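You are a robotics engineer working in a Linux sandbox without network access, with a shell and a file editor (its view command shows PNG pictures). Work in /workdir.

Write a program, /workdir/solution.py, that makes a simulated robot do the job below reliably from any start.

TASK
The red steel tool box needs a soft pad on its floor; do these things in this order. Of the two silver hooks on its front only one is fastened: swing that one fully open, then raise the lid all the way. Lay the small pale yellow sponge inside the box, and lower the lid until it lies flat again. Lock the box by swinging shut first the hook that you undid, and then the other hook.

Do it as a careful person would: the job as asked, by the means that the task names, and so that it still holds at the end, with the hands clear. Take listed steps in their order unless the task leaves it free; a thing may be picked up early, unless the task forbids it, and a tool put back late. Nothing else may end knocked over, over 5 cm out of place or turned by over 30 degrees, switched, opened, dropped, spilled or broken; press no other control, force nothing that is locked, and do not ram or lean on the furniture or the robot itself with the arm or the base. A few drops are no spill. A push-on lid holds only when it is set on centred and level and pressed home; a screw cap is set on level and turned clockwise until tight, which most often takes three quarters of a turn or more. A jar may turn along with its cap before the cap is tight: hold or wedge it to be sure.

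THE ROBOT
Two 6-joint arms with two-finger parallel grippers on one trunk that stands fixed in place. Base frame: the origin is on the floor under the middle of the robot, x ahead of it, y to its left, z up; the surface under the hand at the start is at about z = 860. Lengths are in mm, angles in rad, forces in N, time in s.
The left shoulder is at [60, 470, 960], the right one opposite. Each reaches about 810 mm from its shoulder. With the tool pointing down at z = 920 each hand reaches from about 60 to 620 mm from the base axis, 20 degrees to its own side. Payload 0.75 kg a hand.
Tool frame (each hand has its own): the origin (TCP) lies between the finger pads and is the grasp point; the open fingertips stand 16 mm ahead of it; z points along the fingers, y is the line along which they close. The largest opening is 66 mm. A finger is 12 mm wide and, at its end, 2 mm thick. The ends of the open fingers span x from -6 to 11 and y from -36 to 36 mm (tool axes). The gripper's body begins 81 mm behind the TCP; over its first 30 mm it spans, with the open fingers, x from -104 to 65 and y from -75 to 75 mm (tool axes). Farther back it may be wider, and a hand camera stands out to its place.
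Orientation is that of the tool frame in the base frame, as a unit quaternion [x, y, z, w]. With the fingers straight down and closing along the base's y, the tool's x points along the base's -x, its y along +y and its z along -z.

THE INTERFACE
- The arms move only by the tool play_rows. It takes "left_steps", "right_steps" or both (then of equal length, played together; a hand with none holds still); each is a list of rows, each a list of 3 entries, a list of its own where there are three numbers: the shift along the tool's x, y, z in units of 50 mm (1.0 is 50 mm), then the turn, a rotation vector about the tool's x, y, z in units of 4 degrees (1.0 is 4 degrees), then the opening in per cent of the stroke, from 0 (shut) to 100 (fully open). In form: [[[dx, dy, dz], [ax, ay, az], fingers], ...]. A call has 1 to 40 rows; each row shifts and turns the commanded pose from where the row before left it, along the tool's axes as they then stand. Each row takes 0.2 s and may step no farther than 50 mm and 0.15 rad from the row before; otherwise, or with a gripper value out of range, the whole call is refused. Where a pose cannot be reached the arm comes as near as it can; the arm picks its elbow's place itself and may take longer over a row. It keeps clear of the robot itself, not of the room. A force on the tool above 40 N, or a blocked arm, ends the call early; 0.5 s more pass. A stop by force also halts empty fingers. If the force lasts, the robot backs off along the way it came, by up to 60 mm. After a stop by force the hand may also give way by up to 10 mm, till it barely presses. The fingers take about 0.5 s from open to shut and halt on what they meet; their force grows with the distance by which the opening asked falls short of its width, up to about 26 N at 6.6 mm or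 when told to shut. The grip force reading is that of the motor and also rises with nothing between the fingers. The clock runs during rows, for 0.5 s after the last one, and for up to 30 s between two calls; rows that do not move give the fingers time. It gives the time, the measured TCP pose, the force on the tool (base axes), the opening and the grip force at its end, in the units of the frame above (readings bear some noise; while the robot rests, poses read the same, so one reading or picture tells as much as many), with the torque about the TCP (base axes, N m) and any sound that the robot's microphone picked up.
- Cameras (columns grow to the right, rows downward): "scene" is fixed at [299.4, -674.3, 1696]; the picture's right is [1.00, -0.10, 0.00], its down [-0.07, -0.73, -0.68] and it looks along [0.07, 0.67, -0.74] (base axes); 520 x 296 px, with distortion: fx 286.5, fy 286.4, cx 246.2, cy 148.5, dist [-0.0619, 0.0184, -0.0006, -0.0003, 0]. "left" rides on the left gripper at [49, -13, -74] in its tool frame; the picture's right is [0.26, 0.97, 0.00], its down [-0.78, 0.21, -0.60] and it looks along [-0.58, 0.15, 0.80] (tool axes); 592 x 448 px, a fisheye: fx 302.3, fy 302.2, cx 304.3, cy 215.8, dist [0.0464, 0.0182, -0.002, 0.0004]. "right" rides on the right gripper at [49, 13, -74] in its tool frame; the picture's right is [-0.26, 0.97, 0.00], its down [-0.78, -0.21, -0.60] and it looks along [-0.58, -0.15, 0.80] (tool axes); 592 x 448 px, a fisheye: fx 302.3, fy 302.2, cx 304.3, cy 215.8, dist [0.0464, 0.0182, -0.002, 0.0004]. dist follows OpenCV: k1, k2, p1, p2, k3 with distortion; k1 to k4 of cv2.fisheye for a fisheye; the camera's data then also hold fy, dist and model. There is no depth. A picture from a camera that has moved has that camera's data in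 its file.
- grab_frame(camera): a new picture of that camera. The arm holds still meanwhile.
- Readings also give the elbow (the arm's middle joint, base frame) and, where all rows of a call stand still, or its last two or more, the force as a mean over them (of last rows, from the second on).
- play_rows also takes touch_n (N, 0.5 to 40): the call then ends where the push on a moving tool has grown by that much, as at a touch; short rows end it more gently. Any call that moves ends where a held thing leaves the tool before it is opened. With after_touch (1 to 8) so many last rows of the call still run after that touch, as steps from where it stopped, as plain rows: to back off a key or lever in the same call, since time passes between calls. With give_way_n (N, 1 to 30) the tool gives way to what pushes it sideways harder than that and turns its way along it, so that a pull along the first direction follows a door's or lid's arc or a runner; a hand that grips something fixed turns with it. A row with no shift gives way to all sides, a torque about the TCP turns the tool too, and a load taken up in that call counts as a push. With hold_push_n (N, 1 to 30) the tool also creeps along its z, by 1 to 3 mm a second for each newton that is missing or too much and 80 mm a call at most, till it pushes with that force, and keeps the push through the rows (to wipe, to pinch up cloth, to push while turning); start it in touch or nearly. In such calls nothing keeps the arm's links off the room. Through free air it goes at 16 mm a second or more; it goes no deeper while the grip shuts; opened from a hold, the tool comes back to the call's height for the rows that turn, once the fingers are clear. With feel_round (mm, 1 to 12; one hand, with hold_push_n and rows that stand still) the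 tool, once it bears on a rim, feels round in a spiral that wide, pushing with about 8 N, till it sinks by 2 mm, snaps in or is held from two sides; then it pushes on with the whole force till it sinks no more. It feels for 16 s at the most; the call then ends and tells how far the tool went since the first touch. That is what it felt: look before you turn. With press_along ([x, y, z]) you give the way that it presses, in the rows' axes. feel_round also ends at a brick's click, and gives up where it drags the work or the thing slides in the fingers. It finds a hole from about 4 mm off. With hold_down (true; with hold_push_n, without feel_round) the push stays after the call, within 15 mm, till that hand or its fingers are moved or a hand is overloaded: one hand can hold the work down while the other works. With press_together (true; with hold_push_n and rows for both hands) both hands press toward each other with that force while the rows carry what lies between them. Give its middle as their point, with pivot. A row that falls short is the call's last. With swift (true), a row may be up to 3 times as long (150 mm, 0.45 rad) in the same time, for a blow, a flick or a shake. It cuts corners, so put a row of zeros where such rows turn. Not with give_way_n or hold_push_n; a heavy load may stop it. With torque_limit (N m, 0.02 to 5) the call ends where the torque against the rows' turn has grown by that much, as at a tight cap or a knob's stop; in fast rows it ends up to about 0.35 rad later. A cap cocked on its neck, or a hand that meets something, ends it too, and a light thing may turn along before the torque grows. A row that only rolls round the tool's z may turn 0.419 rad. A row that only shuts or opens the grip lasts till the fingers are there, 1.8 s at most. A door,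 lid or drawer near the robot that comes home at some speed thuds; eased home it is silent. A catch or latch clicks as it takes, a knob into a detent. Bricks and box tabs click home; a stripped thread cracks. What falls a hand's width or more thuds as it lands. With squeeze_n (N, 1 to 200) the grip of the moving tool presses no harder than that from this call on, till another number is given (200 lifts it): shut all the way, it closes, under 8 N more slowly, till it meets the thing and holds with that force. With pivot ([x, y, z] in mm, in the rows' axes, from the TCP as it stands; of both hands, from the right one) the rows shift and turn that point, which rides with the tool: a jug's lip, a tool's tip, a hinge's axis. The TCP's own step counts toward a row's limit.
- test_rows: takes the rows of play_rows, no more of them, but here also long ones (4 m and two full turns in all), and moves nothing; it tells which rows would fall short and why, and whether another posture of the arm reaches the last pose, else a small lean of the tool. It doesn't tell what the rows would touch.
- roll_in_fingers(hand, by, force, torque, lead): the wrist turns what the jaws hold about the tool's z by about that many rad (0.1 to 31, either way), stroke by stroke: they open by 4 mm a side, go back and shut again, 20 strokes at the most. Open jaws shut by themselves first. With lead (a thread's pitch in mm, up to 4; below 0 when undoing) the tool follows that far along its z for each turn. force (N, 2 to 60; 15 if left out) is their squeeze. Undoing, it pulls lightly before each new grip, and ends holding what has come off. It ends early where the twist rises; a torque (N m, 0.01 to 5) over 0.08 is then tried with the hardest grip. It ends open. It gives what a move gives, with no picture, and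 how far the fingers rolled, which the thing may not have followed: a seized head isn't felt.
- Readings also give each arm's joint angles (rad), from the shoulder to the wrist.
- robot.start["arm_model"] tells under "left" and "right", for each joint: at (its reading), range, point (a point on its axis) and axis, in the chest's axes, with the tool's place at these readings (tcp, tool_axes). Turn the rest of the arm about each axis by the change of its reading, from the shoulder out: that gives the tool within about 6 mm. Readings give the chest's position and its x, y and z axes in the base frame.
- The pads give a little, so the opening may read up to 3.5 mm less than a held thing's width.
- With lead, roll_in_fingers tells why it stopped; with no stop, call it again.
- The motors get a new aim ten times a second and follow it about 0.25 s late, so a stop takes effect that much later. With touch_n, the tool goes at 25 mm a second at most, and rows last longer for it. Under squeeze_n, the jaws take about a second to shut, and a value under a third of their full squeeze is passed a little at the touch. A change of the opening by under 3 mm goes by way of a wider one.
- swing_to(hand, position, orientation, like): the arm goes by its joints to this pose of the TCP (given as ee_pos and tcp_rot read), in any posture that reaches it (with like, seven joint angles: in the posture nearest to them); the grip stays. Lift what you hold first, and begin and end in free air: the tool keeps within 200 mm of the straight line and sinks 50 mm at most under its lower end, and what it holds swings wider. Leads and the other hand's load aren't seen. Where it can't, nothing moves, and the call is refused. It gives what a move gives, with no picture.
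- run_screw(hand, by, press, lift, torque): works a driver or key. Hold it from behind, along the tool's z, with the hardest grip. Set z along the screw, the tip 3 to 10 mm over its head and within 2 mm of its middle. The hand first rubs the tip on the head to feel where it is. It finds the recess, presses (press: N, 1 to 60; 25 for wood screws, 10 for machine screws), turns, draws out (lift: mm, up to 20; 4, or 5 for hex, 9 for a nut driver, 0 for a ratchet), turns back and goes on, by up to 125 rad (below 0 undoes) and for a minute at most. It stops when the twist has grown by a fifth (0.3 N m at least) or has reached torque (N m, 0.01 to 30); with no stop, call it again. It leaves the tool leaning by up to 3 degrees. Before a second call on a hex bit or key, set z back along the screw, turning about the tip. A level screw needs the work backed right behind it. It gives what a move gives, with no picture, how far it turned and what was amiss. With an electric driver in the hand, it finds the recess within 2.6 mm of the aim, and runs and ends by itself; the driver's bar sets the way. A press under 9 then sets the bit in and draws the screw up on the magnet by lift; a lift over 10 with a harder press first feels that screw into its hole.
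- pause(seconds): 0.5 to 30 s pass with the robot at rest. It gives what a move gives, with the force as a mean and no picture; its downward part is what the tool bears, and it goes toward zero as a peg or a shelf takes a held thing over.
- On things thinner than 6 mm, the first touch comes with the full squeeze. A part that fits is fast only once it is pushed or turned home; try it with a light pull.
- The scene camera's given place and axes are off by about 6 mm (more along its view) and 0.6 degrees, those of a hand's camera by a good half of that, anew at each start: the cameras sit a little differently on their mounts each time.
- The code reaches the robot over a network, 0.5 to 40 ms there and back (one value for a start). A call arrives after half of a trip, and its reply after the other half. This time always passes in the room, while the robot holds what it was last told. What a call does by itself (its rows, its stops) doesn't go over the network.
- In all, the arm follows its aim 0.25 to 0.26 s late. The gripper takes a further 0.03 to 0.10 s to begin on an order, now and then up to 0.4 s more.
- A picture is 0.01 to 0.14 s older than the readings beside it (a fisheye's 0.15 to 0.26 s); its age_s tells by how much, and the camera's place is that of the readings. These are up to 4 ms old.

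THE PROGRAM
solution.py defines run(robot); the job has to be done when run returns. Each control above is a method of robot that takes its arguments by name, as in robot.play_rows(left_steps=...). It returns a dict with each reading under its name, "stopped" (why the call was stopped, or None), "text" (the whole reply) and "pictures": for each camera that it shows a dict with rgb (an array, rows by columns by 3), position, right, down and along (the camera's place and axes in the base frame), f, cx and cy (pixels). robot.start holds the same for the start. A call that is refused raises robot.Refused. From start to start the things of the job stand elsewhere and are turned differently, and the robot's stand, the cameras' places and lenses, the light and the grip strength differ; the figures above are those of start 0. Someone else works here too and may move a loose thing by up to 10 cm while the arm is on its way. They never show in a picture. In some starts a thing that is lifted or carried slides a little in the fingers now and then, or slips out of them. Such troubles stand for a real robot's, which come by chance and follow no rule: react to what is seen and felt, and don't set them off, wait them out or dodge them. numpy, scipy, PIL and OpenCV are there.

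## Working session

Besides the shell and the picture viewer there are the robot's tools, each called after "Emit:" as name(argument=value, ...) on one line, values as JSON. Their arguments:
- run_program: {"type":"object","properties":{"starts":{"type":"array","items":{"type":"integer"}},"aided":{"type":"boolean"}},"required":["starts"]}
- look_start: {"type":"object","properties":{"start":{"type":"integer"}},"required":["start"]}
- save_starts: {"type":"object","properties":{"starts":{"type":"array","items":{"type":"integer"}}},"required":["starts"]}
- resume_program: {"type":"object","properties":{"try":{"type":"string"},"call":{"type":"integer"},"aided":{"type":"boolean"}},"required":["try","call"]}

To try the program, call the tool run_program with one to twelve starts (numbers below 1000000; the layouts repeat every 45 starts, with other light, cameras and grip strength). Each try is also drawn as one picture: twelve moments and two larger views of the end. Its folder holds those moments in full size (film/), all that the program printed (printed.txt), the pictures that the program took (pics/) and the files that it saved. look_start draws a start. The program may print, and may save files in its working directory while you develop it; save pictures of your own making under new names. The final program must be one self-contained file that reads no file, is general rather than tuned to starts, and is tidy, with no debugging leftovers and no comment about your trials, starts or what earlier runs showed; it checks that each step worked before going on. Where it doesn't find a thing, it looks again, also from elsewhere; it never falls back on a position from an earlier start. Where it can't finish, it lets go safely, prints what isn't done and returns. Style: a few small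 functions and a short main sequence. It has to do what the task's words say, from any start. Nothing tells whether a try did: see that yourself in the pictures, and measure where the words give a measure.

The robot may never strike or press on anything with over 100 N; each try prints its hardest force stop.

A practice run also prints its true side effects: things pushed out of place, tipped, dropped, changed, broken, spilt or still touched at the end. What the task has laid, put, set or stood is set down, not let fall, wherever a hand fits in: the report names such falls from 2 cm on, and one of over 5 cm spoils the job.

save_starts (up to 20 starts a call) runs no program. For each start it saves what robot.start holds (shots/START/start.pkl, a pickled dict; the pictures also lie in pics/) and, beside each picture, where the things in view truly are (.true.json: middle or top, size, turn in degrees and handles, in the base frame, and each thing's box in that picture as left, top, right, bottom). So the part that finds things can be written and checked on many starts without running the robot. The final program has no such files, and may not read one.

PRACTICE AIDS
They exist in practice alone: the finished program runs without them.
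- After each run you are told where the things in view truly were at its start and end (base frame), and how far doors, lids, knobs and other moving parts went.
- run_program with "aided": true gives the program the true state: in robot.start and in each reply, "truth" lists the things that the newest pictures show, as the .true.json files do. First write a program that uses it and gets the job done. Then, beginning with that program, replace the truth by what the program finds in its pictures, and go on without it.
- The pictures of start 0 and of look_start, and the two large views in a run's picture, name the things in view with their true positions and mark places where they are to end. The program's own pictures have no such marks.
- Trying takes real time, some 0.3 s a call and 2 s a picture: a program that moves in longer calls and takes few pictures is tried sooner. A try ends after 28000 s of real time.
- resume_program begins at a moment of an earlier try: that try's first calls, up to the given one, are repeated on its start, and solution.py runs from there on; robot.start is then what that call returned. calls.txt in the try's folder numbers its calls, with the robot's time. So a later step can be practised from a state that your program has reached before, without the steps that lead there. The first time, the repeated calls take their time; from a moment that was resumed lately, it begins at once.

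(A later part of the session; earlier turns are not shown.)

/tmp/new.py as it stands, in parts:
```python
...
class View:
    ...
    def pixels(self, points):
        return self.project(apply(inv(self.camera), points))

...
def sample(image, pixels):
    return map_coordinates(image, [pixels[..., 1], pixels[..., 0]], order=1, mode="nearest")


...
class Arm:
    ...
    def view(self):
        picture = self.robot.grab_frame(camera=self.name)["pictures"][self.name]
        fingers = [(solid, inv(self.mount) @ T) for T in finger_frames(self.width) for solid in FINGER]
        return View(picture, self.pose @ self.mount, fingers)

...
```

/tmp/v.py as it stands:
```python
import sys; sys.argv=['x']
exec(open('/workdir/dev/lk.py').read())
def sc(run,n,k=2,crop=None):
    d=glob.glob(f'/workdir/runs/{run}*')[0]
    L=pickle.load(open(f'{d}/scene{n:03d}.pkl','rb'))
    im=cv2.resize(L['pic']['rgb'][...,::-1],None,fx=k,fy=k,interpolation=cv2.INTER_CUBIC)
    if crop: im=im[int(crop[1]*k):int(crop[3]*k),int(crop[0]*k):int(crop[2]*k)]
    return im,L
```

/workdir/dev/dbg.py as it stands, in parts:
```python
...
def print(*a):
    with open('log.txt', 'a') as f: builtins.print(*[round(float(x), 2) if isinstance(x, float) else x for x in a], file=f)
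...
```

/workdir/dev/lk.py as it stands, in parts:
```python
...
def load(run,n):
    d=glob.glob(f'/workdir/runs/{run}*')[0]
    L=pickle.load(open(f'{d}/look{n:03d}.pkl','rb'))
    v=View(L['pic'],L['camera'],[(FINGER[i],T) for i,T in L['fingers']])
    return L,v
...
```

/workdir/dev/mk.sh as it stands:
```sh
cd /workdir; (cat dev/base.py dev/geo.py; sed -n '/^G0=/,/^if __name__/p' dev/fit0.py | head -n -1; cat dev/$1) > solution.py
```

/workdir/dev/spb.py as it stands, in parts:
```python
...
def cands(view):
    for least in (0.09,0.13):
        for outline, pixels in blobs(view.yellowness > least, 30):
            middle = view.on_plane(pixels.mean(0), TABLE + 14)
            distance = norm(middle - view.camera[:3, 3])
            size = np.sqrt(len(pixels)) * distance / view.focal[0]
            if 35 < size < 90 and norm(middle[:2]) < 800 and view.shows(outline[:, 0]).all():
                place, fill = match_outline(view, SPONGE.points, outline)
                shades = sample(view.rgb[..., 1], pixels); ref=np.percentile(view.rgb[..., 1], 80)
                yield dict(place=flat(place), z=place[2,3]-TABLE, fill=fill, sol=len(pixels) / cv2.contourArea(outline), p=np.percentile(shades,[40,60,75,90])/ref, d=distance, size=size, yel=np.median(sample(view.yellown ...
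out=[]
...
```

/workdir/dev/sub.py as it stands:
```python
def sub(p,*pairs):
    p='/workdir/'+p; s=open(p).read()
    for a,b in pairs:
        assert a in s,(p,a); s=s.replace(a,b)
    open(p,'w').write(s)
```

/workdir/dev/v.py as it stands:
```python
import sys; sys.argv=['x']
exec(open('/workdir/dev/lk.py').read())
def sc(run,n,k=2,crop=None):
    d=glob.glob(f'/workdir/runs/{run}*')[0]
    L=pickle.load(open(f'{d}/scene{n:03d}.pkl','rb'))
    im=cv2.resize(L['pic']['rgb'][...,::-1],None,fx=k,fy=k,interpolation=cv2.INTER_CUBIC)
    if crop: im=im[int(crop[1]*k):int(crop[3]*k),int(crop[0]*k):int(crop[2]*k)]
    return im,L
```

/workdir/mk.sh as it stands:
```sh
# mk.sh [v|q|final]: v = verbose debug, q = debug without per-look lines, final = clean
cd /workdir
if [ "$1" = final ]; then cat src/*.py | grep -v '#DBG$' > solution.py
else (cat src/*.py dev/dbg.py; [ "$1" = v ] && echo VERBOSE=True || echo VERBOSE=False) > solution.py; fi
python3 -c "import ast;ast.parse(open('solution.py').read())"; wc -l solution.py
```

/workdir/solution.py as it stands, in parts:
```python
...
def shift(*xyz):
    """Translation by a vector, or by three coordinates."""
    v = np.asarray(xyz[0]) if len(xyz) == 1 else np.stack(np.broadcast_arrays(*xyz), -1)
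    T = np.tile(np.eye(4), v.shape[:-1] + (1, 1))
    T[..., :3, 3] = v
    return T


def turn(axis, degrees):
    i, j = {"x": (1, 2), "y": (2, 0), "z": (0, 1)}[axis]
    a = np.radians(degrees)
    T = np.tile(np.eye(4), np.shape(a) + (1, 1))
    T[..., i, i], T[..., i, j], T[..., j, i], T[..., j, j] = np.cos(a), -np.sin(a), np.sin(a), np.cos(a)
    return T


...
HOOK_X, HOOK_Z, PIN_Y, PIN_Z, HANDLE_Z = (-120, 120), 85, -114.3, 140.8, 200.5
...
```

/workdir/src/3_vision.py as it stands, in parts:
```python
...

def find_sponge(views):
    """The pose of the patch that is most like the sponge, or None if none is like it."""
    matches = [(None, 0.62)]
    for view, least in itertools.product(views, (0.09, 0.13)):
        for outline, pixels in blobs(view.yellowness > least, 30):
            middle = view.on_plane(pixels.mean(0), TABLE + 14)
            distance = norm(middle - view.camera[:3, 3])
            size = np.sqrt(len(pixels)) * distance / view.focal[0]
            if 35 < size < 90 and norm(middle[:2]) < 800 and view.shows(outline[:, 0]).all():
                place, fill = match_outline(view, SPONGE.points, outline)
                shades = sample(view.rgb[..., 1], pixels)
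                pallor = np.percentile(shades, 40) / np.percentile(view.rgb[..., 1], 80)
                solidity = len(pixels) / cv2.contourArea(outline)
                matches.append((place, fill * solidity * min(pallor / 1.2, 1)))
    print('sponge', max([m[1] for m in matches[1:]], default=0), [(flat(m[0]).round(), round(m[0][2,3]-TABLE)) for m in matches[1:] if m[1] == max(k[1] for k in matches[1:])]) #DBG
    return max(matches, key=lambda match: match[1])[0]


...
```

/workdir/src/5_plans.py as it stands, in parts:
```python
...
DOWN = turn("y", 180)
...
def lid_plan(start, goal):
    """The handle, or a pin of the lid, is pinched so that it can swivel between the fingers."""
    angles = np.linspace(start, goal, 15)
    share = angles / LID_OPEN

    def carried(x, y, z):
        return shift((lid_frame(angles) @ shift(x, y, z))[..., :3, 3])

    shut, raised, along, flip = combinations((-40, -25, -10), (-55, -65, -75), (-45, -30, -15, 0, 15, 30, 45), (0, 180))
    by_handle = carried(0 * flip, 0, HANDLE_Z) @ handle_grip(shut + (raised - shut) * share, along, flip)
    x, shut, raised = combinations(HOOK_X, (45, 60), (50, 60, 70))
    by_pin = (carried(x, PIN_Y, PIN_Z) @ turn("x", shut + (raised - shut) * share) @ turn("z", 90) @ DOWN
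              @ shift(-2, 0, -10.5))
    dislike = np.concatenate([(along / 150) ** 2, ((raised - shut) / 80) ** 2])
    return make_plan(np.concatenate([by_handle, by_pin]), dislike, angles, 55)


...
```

View /tmp/a.png

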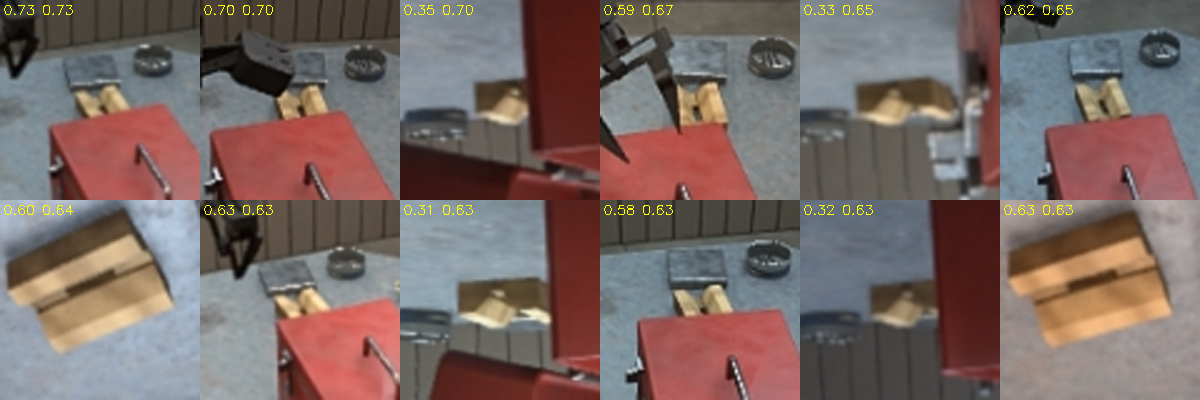

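```bash
cd /workdir && python3 - <<'EOF'
s=open('dev/spb.py').read()
s=s.replace("px=pixels.mean(0))","px=pixels.mean(0), rgb=np.array([sample(c,pixels).mean() for c in cv2.split(view.rgb)]), grey=np.median(view.rgb[view.redness<0.1],0), greym=view.rgb[view.redness<0.1].mean(0))")
open('dev/spb.py','w').write(s)
EOF
(timeout 560 python3 dev/spb.py 0 & timeout 560 python3 dev/spb.py 1; wait)
cat > /tmp/an2.py <<'EOF'
import pickle,numpy as np
np.set_printoptions(precision=2,suppress=True,linewidth=200)
O=pickle.load(open('/tmp/spb0.pkl','rb'))+pickle.load(open('/tmp/spb1.pkl','rb'))
T=[];F=[]
for n,f,c,C in O:
    for k in C:
        s=k['fill']*k['sol']
        if s<0.55: continue
        k['f']=f
        if np.hypot(*(k['place'][:2]-c[:2]))<50: T.append(k)
        elif k['place'][1]>150 and k['place'][0]>400: F.append(k)
print(len(T),len(F))
for name,norm in (('raw',lambda k:k['rgb']),('median',lambda k:k['rgb']/k['grey']),('mean',lambda k:k['rgb']/k['greym'])):
    for cam in ('scene','hand'):
        for lab,S in (('T',T),('F',F)):
            v=np.array([norm(k) for k in S if ('scene' in k['f'])==(cam=='scene')]); h=(v[:,0]-v[:,1])/(v[:,0]-v[:,2]); g=v[:,0]/v[:,1]
            print(name,cam,lab,len(v),np.percentile(h,[0,2,10,50,90,98,100]),np.percentile(g,[0,2,10,50,90,98,100]))
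EOF
python3 /tmp/an2.py
```

```text
215
215
432 28
raw scene T 202 [0.02 0.1  0.17 0.29 0.37 0.38 0.38] [1.   1.02 1.05 1.1  1.16 1.17 1.17]
raw scene F 17 [0.23 0.25 0.31 0.41 0.43 0.43 0.43] [1.07 1.08 1.1  1.18 1.22 1.22 1.22]
raw hand T 230 [-0.04  0.03  0.16  0.28  0.36  0.39  0.4 ] [0.99 1.01 1.04 1.1  1.16 1.18 1.2 ]
raw hand F 11 [0.35 0.35 0.36 0.42 0.44 0.5  0.52] [1.13 1.13 1.14 1.18 1.21 1.35 1.38]
median scene T 202 [-1.11 -1.01 -0.27  0.13  0.26  0.34  0.37] [0.91 0.95 0.98 1.03 1.07 1.09 1.12]
median scene F 17 [0.24 0.25 0.27 0.33 0.37 0.4  0.4 ] [1.05 1.06 1.06 1.1  1.13 1.15 1.15]
median hand T 230 [-12.06  -1.33  -0.27   0.19   0.3    0.34   0.4 ] [0.92 0.94 0.97 1.04 1.09 1.1  1.13]
median hand F 11 [0.18 0.19 0.21 0.42 0.48 0.48 0.48] [1.05 1.05 1.05 1.18 1.23 1.25 1.26]
mean scene T 202 [-0.19 -0.09  0.13  0.24  0.31  0.33  0.34] [0.97 0.99 1.02 1.06 1.09 1.11 1.12]
mean scene F 17 [0.32 0.33 0.36 0.39 0.42 0.42 0.42] [1.09 1.09 1.1  1.15 1.17 1.18 1.18]
mean hand T 230 [-0.09 -0.05  0.14  0.22  0.33  0.34  0.37] [0.98 0.99 1.03 1.06 1.11 1.12 1.13]
mean hand F 11 [0.35 0.36 0.37 0.44 0.46 0.46 0.46] [1.15 1.15 1.15 1.19 1.23 1.23 1.23]
```

```bash
cd /workdir && cat > /tmp/an3.py <<'EOF'
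import pickle,numpy as np,os
np.set_printoptions(precision=2,suppress=True,linewidth=200)
O=pickle.load(open('/tmp/spb0.pkl','rb'))+pickle.load(open('/tmp/spb1.pkl','rb'))
def hue(k):
    v=k['rgb']/k['greym']; return (v[0]-v[1])/(v[0]-v[2])
for lab,sc in (('p40',lambda k:k['fill']*k['sol']*min(k['p'][0]/1.2,1)),('p60',lambda k:k['fill']*k['sol']*min(k['p'][1]/1.2,1)),('p75',lambda k:k['fill']*k['sol']*min(k['p'][2]/1.2,1)),
   ('p75 hue',lambda k:k['fill']*k['sol']*min(k['p'][2]/1.2,1)*min(2-hue(k)/0.33,1)),('p75/1.3 hue',lambda k:k['fill']*k['sol']*min(k['p'][2]/1.3,1)*min(2-hue(k)/0.33,1)),('p75 hue.3',lambda k:k['fill']*k['sol']*min(k['p'][2]/1.2,1)*min(1.6-2*hue(k),1))):
    T={};F=[];H=[]
    for n,f,c,C in O:
        t=max([sc(k) for k in C if np.hypot(*(k['place'][:2]-c[:2]))<(140 if '025_' in f else 50)],default=0)
        F+=[sc(k) for k in C if k['place'][1]>150 and k['place'][0]>400]
        if 'runs' in f and int(os.path.basename(f)[:3])<16: T[f.split('/')[3]]=max(T.get(f.split('/')[3],0),t)
        if any(k['d']<170 for k in C): H.append(max(sc(k) for k in C if k['d']<170))
    print(lab,'survey best',np.sort(list(T.values()))[:5],'hover',np.sort(H)[:5],'false',np.sort(F)[::-1][:6])
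EOF
python3 /tmp/an3.py
```

```text
p40 survey best [0.84 0.87 0.89 0.89 0.89] hover [0.43 0.43 0.43 0.54 0.7 ] false [0.73 0.7  0.66 0.63 0.63 0.62]
p60 survey best [0.84 0.87 0.89 0.89 0.9 ] hover [0.82 0.86 0.86 0.88 0.9 ] false [0.73 0.7  0.67 0.65 0.64 0.63]
p75 survey best [0.84 0.87 0.89 0.89 0.9 ] hover [0.85 0.86 0.88 0.9  0.9 ] false [0.73 0.7  0.7  0.67 0.67 0.65]
p75 hue survey best [0.84 0.87 0.89 0.89 0.9 ] hover [0.85 0.86 0.88 0.9  0.9 ] false [0.61 0.6  0.59 0.58 0.57 0.57]
p75/1.3 hue survey best [0.84 0.87 0.89 0.89 0.9 ] hover [0.78 0.83 0.86 0.87 0.87] false [0.61 0.6  0.59 0.58 0.57 0.57]
p75 hue.3 survey best [0.84 0.87 0.89 0.89 0.9 ] hover [0.82 0.85 0.86 0.86 0.87] false [0.6  0.6  0.56 0.56 0.56 0.56]
```

```bash
cd /workdir && python3 dev/regrip.py 019 020 021 022 024 025 2>&1 | cut -c1-200
```

```text
019_start3    s 1 pinch0 [ 0.9 -0.5  0.5] carried [2.  1.5 2.2] pinch1 [ 0.9 -0.5  0.5] regrip [[3.5, -2.7, -7.1], [4.3, -3.3, -1.9], [3.3, -2.2, -0.4], [0.9, -2.4, -13.2], [4.3, -1.8, 3.5], [1.4, -1.
020_start50   s 1 pinch0 [ 0.2 -0.6  0.2] carried [1.4 4.  1.1] pinch1 [-0.4  1.1 -1.4] regrip [[-0.1, -2.5, -0.7]]
020_start51   s 1 pinch0 [0.9 0.2 0.8] carried [-0.9  0.3  2.4] pinch1 [-0.9 -0.3 -1.6] regrip [[2.4, -2.5, -3.0]]
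020_start53   s 1 pinch0 [0.3 0.1 0.4] carried [ 1.2  1.8 -0.9] pinch1 [-0.2  0.5 -2. ] regrip [[0.3, 0.1, -1.3]]
020_start57   s-1 pinch0 [-1.1  0.7 -0.3] carried [ 2.3 -2.2 -0.2] pinch1 [ 0.1  1.6 -0.3] regrip [[0.3, 2.7, -2.6]]
020_start59   s 1 pinch0 [0.6 0.6 1.2] carried [1.4 3.1 1.9] pinch1 [ 0.2  0.2 -2.1] regrip [[3.1, -1.0, -1.4]]
020_start92   s 1 pinch0 [0.7 1.3 1.2] carried [1.4 1.6 4. ] pinch1 [ 0.7  0.7 -3.1] regrip [[3.4, -2.7, 0.8]]
020_start93   s 1 pinch0 [ 0.8 -0.4  0.1] carried [0.6 0.5 1.3] pinch1 [-0.1 -0.6 -3.4] regrip [[2.7, -0.4, 1.0]]
021_start57   s-1 pinch0 [-0.9 -0.7 -0.1] carried [ 0.2 -2.9  0.7] pinch1 [ 0.6 -1.2 -2.6] regrip [[3.2, 2.3, -3.4]]
021_start63   s 1 pinch0 [ 0.9  0.4 -0.2] carried [ 1.1  3.3 -1.8] pinch1 [-0.   0.9 -3.2] regrip [[3.9, 0.7, -1.4]]
021_start64   s 1 pinch0 [ 1.4  0.8 -0.9] carried [-0.2 -0.8  2.2] pinch1 [ 0.3 -1.5 -0. ] regrip [[-1.1, 0.7, -2.3]]
021_start65   s-1 pinch0 [ 0.  -1.3  0.3] carried [-1.4 -3.5  0.9] pinch1 [ 0.6 -1.8  0.6] regrip [[0.7, -0.1, -4.9]]
021_start66   s 1 pinch0 [ 0.8 -2.4  1.3] carried [-2.   1.   0.7] pinch1 [-0.2 -1.1  0.4] regrip [[0.3, -1.5, -1.6]]
021_start93   s 1 pinch0 [-0.6  0.2  1.8] carried [0.1 0.4 3.2] pinch1 [-1.2  0.8 -2.1] regrip [[2.6, 1.6, 1.6]]
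022_start13   s 1 pinch0 [0.5 0.8 0.3] carried [-1.4  3.2 -1. ] pinch1 [-1.1  1.2  0.2] regrip [[-0.1, -1.3, -2.9]]
022_start2    s 1 pinch0 [ 0.2  1.  -0.7] carried [-0.   3.2  0. ] pinch1 [-1.4 -0.3 -1.1] regrip [[1.3, -0.5, -3.8]]
022_start4    s 1 pinch0 [0.3 0.5 2.5] carried [-1.   3.7  1.3] pinch1 [-1.1 -1.   1.1] regrip [[1.5, 0.2, -2.4]]
022_start5    s 1 pinch0 [0.5 1.5 0.2] carried [1.3 3.  2.7] pinch1 [ 0.2  2.4 -0.3] regrip [[-0.5, -1.2, -0.9]]
022_start8    s 1 pinch0 [0.5 0.7 0.4] carried [-0.2  3.3  0.5] pinch1 [0.5 0.7 0.4] regrip [[2.1, 0.9, -0.6]]
024_start119  s 1 pinch0 [ 1.1 -0.2  0.8] carried [-1.7  0.7  2. ] pinch1 [-1.8 -1.  -1.5] regrip [[2.1, -1.0, -2.5]]
025_start20   s-1 pinch0 [ 0.  -1.2  1.2] carried [-1.  -3.3  0.6] pinch1 [-0.1  0.8 -1.1] regrip [[2.3, 0.2, -4.9], [2.2, 0.5, 0.3]]
025_start37   s 1 pinch0 [0.  1.1 0.8] carried [-0.3  2.5  3.1] pinch1 [-1.2  0.3 -5.1] regrip [[2.3, -1.6, 7.1]]
025_start39   s 1 pinch0 [ 0.6 -0.7 -0. ] carried [-2.5  3.6 -2.8] pinch1 [-0.6 -1.9 -0.9] regrip [[1.0, -0.3, -2.9]]
025_start5    s 1 pinch0 [ 1.7  0.9 -1.6] carried [-0.2  3.4 -2.7] pinch1 [ 2.5 -2.  -1.5] regrip [[2.8, 1.0, -5.0]]
```

```bash
cd /workdir && python3 - <<'EOF'
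exec(open('dev/sub.py').read())
sub('src/3_vision.py',
('''def find_sponge(views):''','''def sponge_colour(view, pixels):
    """How well a patch's colour suits the sponge (up to 1): paler than the room, and less orange than wood."""
    colours = np.array([sample(channel, pixels) for channel in cv2.split(view.rgb)])
    pallor = np.percentile(colours[1], 75) / np.percentile(view.rgb[..., 1], 80)
    red, green, blue = colours.mean(1) / view.rgb[view.redness < 0.1].mean(0)
    return min(pallor / 1.2, 1) * min(2 - 3 * (red - green) / max(red - blue, 0.1), 1)


def find_sponge(views):'''),
('''                shades = sample(view.rgb[..., 1], pixels)
                pallor = np.percentile(shades, 40) / np.percentile(view.rgb[..., 1], 80)
''',''),
('''fill * solidity * min(pallor / 1.2, 1)))''','''fill * solidity * sponge_colour(view, pixels)))'''))
sub('src/5_plans.py',
('''    by_pin = (carried(x, PIN_Y, PIN_Z) @ turn("x", shut + (raised - shut) * share) @ turn("z", 90) @ DOWN
              @ shift(-2, 0, -10.5))
''','''    by_pin = (carried(x, PIN_Y, PIN_Z) @ turn("x", shut + (raised - shut) * share) @ turn("z", 90) @ DOWN
              @ shift(-2, 0, -7.5 if start else -10.5))  # a pull draws the pin outward, so it is gripped deeper
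'''))
EOF
bash mk.sh q; cat dev/faults2.py >> solution.py
```

```text
1225 solution.py
```

Emit:
run_program(starts=[29,5,20,37], aided=true)

```text
start 29: the program ran to its end; ended at 703 s after 265 calls; force stops 0; side effects: none; picture: runs/030_start29/film.png
truly, at the start (base frame, mm): left tool box latch middle [399.0, 236.0, 974.0], turned to 0.0 degrees (shut 0.0, open 60.0); tool box lid middle [519.0, 134.0, 1017.0], turned to -0.0 degrees (shut 0.0, open 105.0); waxing sponge middle [400.0, -120.0, 874.0]; tool box middle [521.0, 134.0, 922.0], turned -84.0 degrees; right tool box latch middle [429.0, -25.0, 955.0], turned to 60.0 degrees (shut 0.0, open 60.0); drill direction switch middle [559.0, -379.0, 1024.0], slid to 5.0 (shut -5.0, open 5.0); cordless drill middle [564.0, -379.0, 998.0], turned 82.0 degrees; drill trigger middle [567.0, -357.0, 1015.0], slid to -0.0 (shut 0.0, open 8.0); drill chuck middle [578.0, -281.0, 1058.0], turned to 0.0 degrees (shut 0.0, open 360.0); drill battery middle [564.0, -374.0, 884.0], turned 82.0 degrees; ball-peen hammer middle [582.0, -648.0, 873.0], turned 86.0 degrees
truly, at the end (base frame, mm): left tool box latch middle [402.0, 232.0, 974.0], turned to 0.1 degrees (shut 0.0, open 60.0); tool box lid middle [521.0, 129.0, 1017.0], turned to -0.0 degrees (shut 0.0, open 105.0); tool box middle [523.0, 129.0, 922.0], turned -84.0 degrees; right tool box latch middle [427.0, -7.0, 974.0], turned to 0.0 degrees (shut 0.0, open 60.0); drill direction switch middle [559.0, -376.0, 1024.0], slid to 5.0 (shut -5.0, open 5.0)
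truly, parts that move: left tool box latch turns from 0 (shut) to 60 (open) degrees: 0 at the start, 0 to 60 on the way, 0.1 at the end; tool box lid turns from 0 (shut) to 105 (open) degrees: -0 at the start, -0 to 105 on the way, -0 at the end; right tool box latch turns from 0 (shut) to 60 (open) degrees: 60 at the start, -0 to 60 on the way, 0 at the end; drill direction switch slides from -5 (shut) to 5 (open) mm: 5 at the start, 5 to 5 on the way, 5 at the end; drill trigger slides from 0 (shut) to 8 (open) mm: -0 at the start, -0 to -0 on the way, -0 at the end; drill chuck turns from 0 (shut) to 360 (open) degrees: 0 at the start, 0 to 0 on the way, -0 at the end; drill battery release latch turns from 0 (shut) to 14 (open) degrees: -0 at the start, -0 to -0 on the way, -0 at the end

start 5: the program ran to its end; ended at 645 s after 238 calls; force stops 0; side effects: none; picture: runs/030_start5/film.png
truly, at the start (base frame, mm): left tool box latch middle [373.0, 222.0, 974.0], turned to 0.0 degrees (shut 0.0, open 60.0); tool box lid middle [477.0, 104.0, 1017.0], turned to -0.0 degrees (shut 0.0, open 105.0); waxing sponge middle [350.0, -170.0, 874.0]; tool box middle [479.0, 104.0, 922.0], turned -92.0 degrees; right tool box latch middle [365.0, -40.0, 955.0], turned to 60.0 degrees (shut 0.0, open 60.0); drill direction switch middle [509.0, -429.0, 1024.0], slid to 5.0 (shut -5.0, open 5.0); cordless drill middle [514.0, -429.0, 998.0], turned 82.0 degrees; drill trigger middle [517.0, -407.0, 1015.0], slid to -0.0 (shut 0.0, open 8.0); drill chuck middle [528.0, -331.0, 1058.0], turned to 0.0 degrees (shut 0.0, open 360.0); drill battery middle [514.0, -424.0, 884.0], turned 82.0 degrees; drill battery release latch middle [522.0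, -368.0, 886.0], turned to -0.0 degrees (shut 0.0, open 14.0); ball-peen hammer middle [532.0, -698.0, 873.0], turned 86.0 degrees
truly, at the end (base frame, mm): left tool box latch middle [378.0, 226.0, 974.0], turned to 0.1 degrees (shut 0.0, open 60.0); tool box lid middle [481.0, 107.0, 1017.0], turned to -0.0 degrees (shut 0.0, open 105.0); tool box middle [483.0, 107.0, 922.0], turned -92.0 degrees; right tool box latch middle [369.0, -14.0, 974.0], turned to 0.1 degrees (shut 0.0, open 60.0); drill direction switch middle [509.0, -429.0, 1024.0], slid to 5.0 (shut -5.0, open 5.0); cordless drill middle [514.0, -429.0, 998.0], turned 82.0 degrees
truly, parts that move: left tool box latch turns from 0 (shut) to 60 (open) degrees: 0 at the start, 0 to 60 on the way, 0.1 at the end; tool box lid turns from 0 (shut) to 105 (open) degrees: -0 at the start, -0 to 105 on the way, -0 at the end; right tool box latch turns from 0 (shut) to 60 (open) degrees: 60 at the start, -0 to 60 on the way, 0.1 at the end; drill direction switch slides from -5 (shut) to 5 (open) mm: 5 at the start, 5 to 5 on the way, 5 at the end; drill trigger slides from 0 (shut) to 8 (open) mm: -0 at the start, -0 to -0 on the way, -0 at the end; drill chuck turns from 0 (shut) to 360 (open) degrees: 0 at the start, 0 to 0 on the way, 0 at the end; drill battery release latch turns from 0 (shut) to 14 (open) degrees: -0 at the start, -0 to -0 on the way, -0 at the end

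start 20: the program ran to its end; ended at 614 s after 208 calls; force stops 0; side effects: none; picture: runs/030_start20/film.png
truly, at the start (base frame, mm): left tool box latch middle [383.0, 30.0, 974.0], turned to 0.0 degrees (shut 0.0, open 60.0); tool box lid middle [479.0, -95.0, 1017.0], turned to -0.0 degrees (shut 0.0, open 105.0); waxing sponge middle [350.0, -370.0, 874.0]; tool box middle [481.0, -95.0, 922.0], turned -96.0 degrees; right tool box latch middle [357.0, -232.0, 955.0], turned to 60.0 degrees (shut 0.0, open 60.0); steel bench block middle [530.0, 470.0, 870.0], turned -97.0 degrees; wooden vee block middle [515.0, 330.0, 876.0], turned -86.0 degrees; drill chuck middle [527.0, -531.0, 1058.0], turned to 0.0 degrees (shut 0.0, open 360.0)
truly, at the end (base frame, mm): left tool box latch middle [379.0, 33.0, 974.0], turned to 0.1 degrees (shut 0.0, open 60.0); tool box lid middle [475.0, -92.0, 1017.0], turned to -0.0 degrees (shut 0.0, open 105.0); tool box middle [477.0, -92.0, 922.0], turned -95.0 degrees; right tool box latch middle [357.0, -206.0, 974.0], turned to 0.0 degrees (shut 0.0, open 60.0); drill chuck middle [527.0, -531.0, 1058.0], turned to 0.0 degrees (shut 0.0, open 360.0)
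truly, parts that move: left tool box latch turns from 0 (shut) to 60 (open) degrees: 0 at the start, 0 to 60 on the way, 0.1 at the end; tool box lid turns from 0 (shut) to 105 (open) degrees: -0 at the start, -0 to 105 on the way, -0 at the end; right tool box latch turns from 0 (shut) to 60 (open) degrees: 60 at the start, -0 to 60 on the way, 0 at the end; drill chuck turns from 0 (shut) to 360 (open) degrees: 0 at the start, 0 to 0 on the way, 0 at the end; drill battery release latch turns from 0 (shut) to 14 (open) degrees: -0 at the start, -0 to -0 on the way, -0 at the end; drill trigger slides from 0 (shut) to 8 (open) mm: -0 at the start, -0 to -0 on the way, -0 at the end; drill direction switch slides from -5 (shut) to 5 (open) mm: 5 at the start, 5 to 5 on the way, 5 at the end

start 37: the program ran to its end; ended at 514 s after 184 calls; force stops 0; side effects: none; picture: runs/030_start37/film.png
truly, at the start (base frame, mm): left tool box latch middle [384.0, 250.0, 974.0], turned to 0.0 degrees (shut 0.0, open 60.0); tool box lid middle [466.0, 116.0, 1017.0], turned to -0.0 degrees (shut 0.0, open 105.0); waxing sponge middle [350.0, -170.0, 874.0]; tool box middle [468.0, 116.0, 922.0], turned -102.0 degrees; right tool box latch middle [331.0, -7.0, 955.0], turned to 60.0 degrees (shut 0.0, open 60.0); drill direction switch middle [509.0, -429.0, 1024.0], slid to 5.0 (shut -5.0, open 5.0); cordless drill middle [514.0, -429.0, 998.0], turned 82.0 degrees; drill trigger middle [517.0, -407.0, 1015.0], slid to -0.0 (shut 0.0, open 8.0); drill chuck middle [528.0, -331.0, 1058.0], turned to 0.0 degrees (shut 0.0, open 360.0); drill battery middle [514.0, -424.0, 884.0], turned 82.0 degrees; wooden vee block middle [515.0, 530.0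, 876.0], turned -86.0 degrees; drill battery release latch middle [522.0, -368.0, 886.0], turned to -0.0 degrees (shut 0.0, open 14.0); ball-peen hammer middle [532.0, -698.0, 873.0], turned 86.0 degrees; steel bench block middle [530.0, 670.0, 870.0], turned -97.0 degrees
truly, at the end (base frame, mm): left tool box latch middle [377.0, 243.0, 974.0], turned to 0.1 degrees (shut 0.0, open 60.0); tool box lid middle [461.0, 110.0, 1017.0], turned to -0.0 degrees (shut 0.0, open 105.0); tool box middle [463.0, 110.0, 922.0], turned -101.0 degrees; right tool box latch middle [333.0, 7.0, 974.0], turned to 0.0 degrees (shut 0.0, open 60.0); drill chuck middle [528.0, -331.0, 1058.0], turned to 0.0 degrees (shut 0.0, open 360.0); drill direction switch middle [509.0, -429.0, 1024.0], slid to 5.0 (shut -5.0, open 5.0); drill trigger middle [517.0, -407.0, 1015.0], slid to -0.0 (shut 0.0, open 8.0); cordless drill middle [514.0, -429.0, 998.0], turned 82.0 degrees
truly, parts that move: left tool box latch turns from 0 (shut) to 60 (open) degrees: 0 at the start, 0 to 60 on the way, 0.1 at the end; tool box lid turns from 0 (shut) to 105 (open) degrees: -0 at the start, -0 to 105 on the way, -0 at the end; right tool box latch turns from 0 (shut) to 60 (open) degrees: 60 at the start, -0 to 60 on the way, 0 at the end; drill direction switch slides from -5 (shut) to 5 (open) mm: 5 at the start, 5 to 5 on the way, 5 at the end; drill trigger slides from 0 (shut) to 8 (open) mm: -0 at the start, -0 to -0 on the way, -0 at the end; drill chuck turns from 0 (shut) to 360 (open) degrees: 0 at the start, 0 to 0 on the way, 0 at the end; drill battery release latch turns from 0 (shut) to 14 (open) degrees: -0 at the start, -0 to -0 on the way, -0 at the end
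```

```bash
cd /workdir && cp bak/final_023.py solution.py && cp -r src bak/src_030 && python3 dev/sm.py 030 && python3 dev/regrip.py 030 | cut -c1-200; tail -qn1 runs/030*/log.txt
```

```text
## 030_start20
    FAULT early -60 75
   findboxandspon track [0.02, 1.75, 1.75]
   openfastehook SHOVED -60 75 0.04 clearance 77.49
   openfastehook mind 73.0 5.0 [-56.  76.]
   openfastehook track [0.08, 2.25, 2.25]
   openfastehook Setback, trying to open the fastened hook: the sponge lies in the box's way
   openfastehook survey 0.98 0 [463.7 -96.9  83.8] 0.97
   openfastehook track [0.07, 2.0, 2.0]
   openfastehook mind 75.0 75.0 [ 0. -2.]
   openfastehook mind 109.0 71.0 [-0. -2.]
   drawhandsback Done.
## 030_start29
    FAULT lay 60 -60
   findboxandspon track [0.66, 2.75, 2.75]
   openfastehook mind 68.0 68.0 [-1. -0.]
   openfastehook mind 78.0 69.0 [-0.  1.]
   openfastehook mind 91.0 91.0 [ 6. -0.]
   laysponginbox SHOVED 60 -60 0.01 clearance 270.68
   laysponginbox plan 1 0.75 552.0 [
   laysponginbox hover [-60. -54.  -3.  -3.]
   laysponginbox make room 25.38
   laysponginbox track [0.83, 2.0, 2.0]
   laysponginbox mind 272.0 125.0 [ 1. -9.]
   laysponginbox plan -1 0.73 543.0 [
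   shuthookthatwa sweep -2.8 -1.3 5.3 1.4 0.1 0.7 -0.0 -0.2 0.2 -0.7
   shutotherhook sweep -2.9 -3.0 3.6 0.7 -0.2 0.0 0.2 0.1 0.3 -0.6
   putboxback pinch 9.6 [-5.6  0.8  0.1]
   drawhandsback Done.
## 030_start37
    FAULT near 0 0
   findboxandspon track [0.21, 1.75, 1.75]
   openfastehook mind 111.0 86.0 [-1. -1.]
   openfastehook sweep 1.8 -0.8 -0.5 -0.2 -0.3 0.4 0.7 0.3 -0.3 3.5
   laysponginbox SHOVED -52.22 57.15 0.04 clearance 44.0
   laysponginbox sponge 0 []
   laysponginbox Setback, trying to lay the sponge in the box: the sponge is not where it was
   laysponginbox survey 0.99 105 [ 348.2  108.4 -102.5] 0.72
   lowerlid pinch 11.2 [-1.9  1.2 -4.9]
   drawhandsback Done.
## 030_start5
    FAULT early -60 75
   findboxandspon track [0.41, 2.0, 2.0]
   openfastehook SHOVED -60 75 0.04 clearance 83.2
   openfastehook mind 79.0 5.0 [-55.  66.]
   openfastehook track [0.15, 2.75, 2.75]
   openfastehook Setback, trying to open the fastened hook: the sponge lies in the box's way
   openfastehook survey 0.99 0 [483.6 120.7  87.6] 1.0
   openfastehook track [0.2, 2.875, 2.875]
   openfastehook mind 80.0 80.0 [-0. -8.]
   openfastehook mind 107.0 80.0 [-0. -7.]
   openfastehook mind 83.0 83.0 [-0. -7.]
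   drawhandsback Done.
030_start20   s-1 pinch0 [-0.6 -0.5 -1.8] carried [-0.6 -3.6 -2.1] pinch1 [-0.6 -0.5 -1.8] regrip [[-1.4, -1.8, -1.8]]
030_start29   s 1 pinch0 [-1.   1.7  2.3] carried [0.1 1.2 2.9] pinch1 [-2.3  0.5 -0.6] regrip [[2.1, -0.0, 1.9]]
030_start37   s 1 pinch0 [-0.4  1.5 -0.1] carried [0.  2.5 1.7] pinch1 [-1.9  1.2 -4.9] regrip [[1.7, -0.1, 9.3]]
030_start5    s 1 pinch0 [ 0.8 -1.   1.5] carried [-0.5  3.9  0.1] pinch1 [ 1.9 -1.9 -1.1] regrip [[4.5, 1.7, -1.6]]
Done.
Done.
Done.
Done.
```

```bash
cd /workdir && for s in 20 37; do sed -n '/== raise/,/== lay/p;/== lower/,/== shut the hook/p' runs/030_start$s/log.txt; done
```

```text
== raise the lid
plan -1 0.04 510.0 [ 0.    0.87 -0.5 ] [ 0.    0.87 -0.5 ]
   off [ 1.  -1.3  1.4]
   off [-1.  -0.2  0.7]
pinch 11.9 [-0.6 -0.5 -1.8]
carried 11.9 [-0.6 -3.6 -2.1]
== lay the sponge in the box
== lower the lid
plan -1 0.08 509.0 [ 0.    0.87 -0.5 ] [ 0.    0.87 -0.5 ]
   off [ 4.2 -1.2 -0.4]
   off [3.2 0.3 0.9]
   off [1.7 1.  0.5]
pinch 12.1 [ 3.  -1.   1.7]
carried 12.1 [ 0.  -1.6  5.3]
== shut the hook that was undone
== raise the lid
plan 1 0.05 514.0 [ 0.    0.87 -0.5 ] [ 0.    0.87 -0.5 ]
   off [-1.3  1.5  0.9]
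   off [-1.2  2.  -0.3]
   off [-0.2  0.9  0.5]
pinch 11.4 [-0.4  1.5 -0.1]
carried 11.4 [0.  2.5 1.7]
== lay the sponge in the box
== lower the lid
plan 1 0.11 516.0 [ 0.    0.87 -0.5 ] [ 0.    0.87 -0.5 ]
   off [-1.8 -0.2 -2.3]
   off [-0.8  1.  -1.4]
   off [ 0.1 -0.2  1.4]
pinch 11.2 [-1.9  1.2 -4.9]
carried 11.3 [ 1.  -1.1  2.4]
== shut the hook that was undone
```

```bash
cd /workdir && bash mk.sh v
```

```text
1225 solution.py
```

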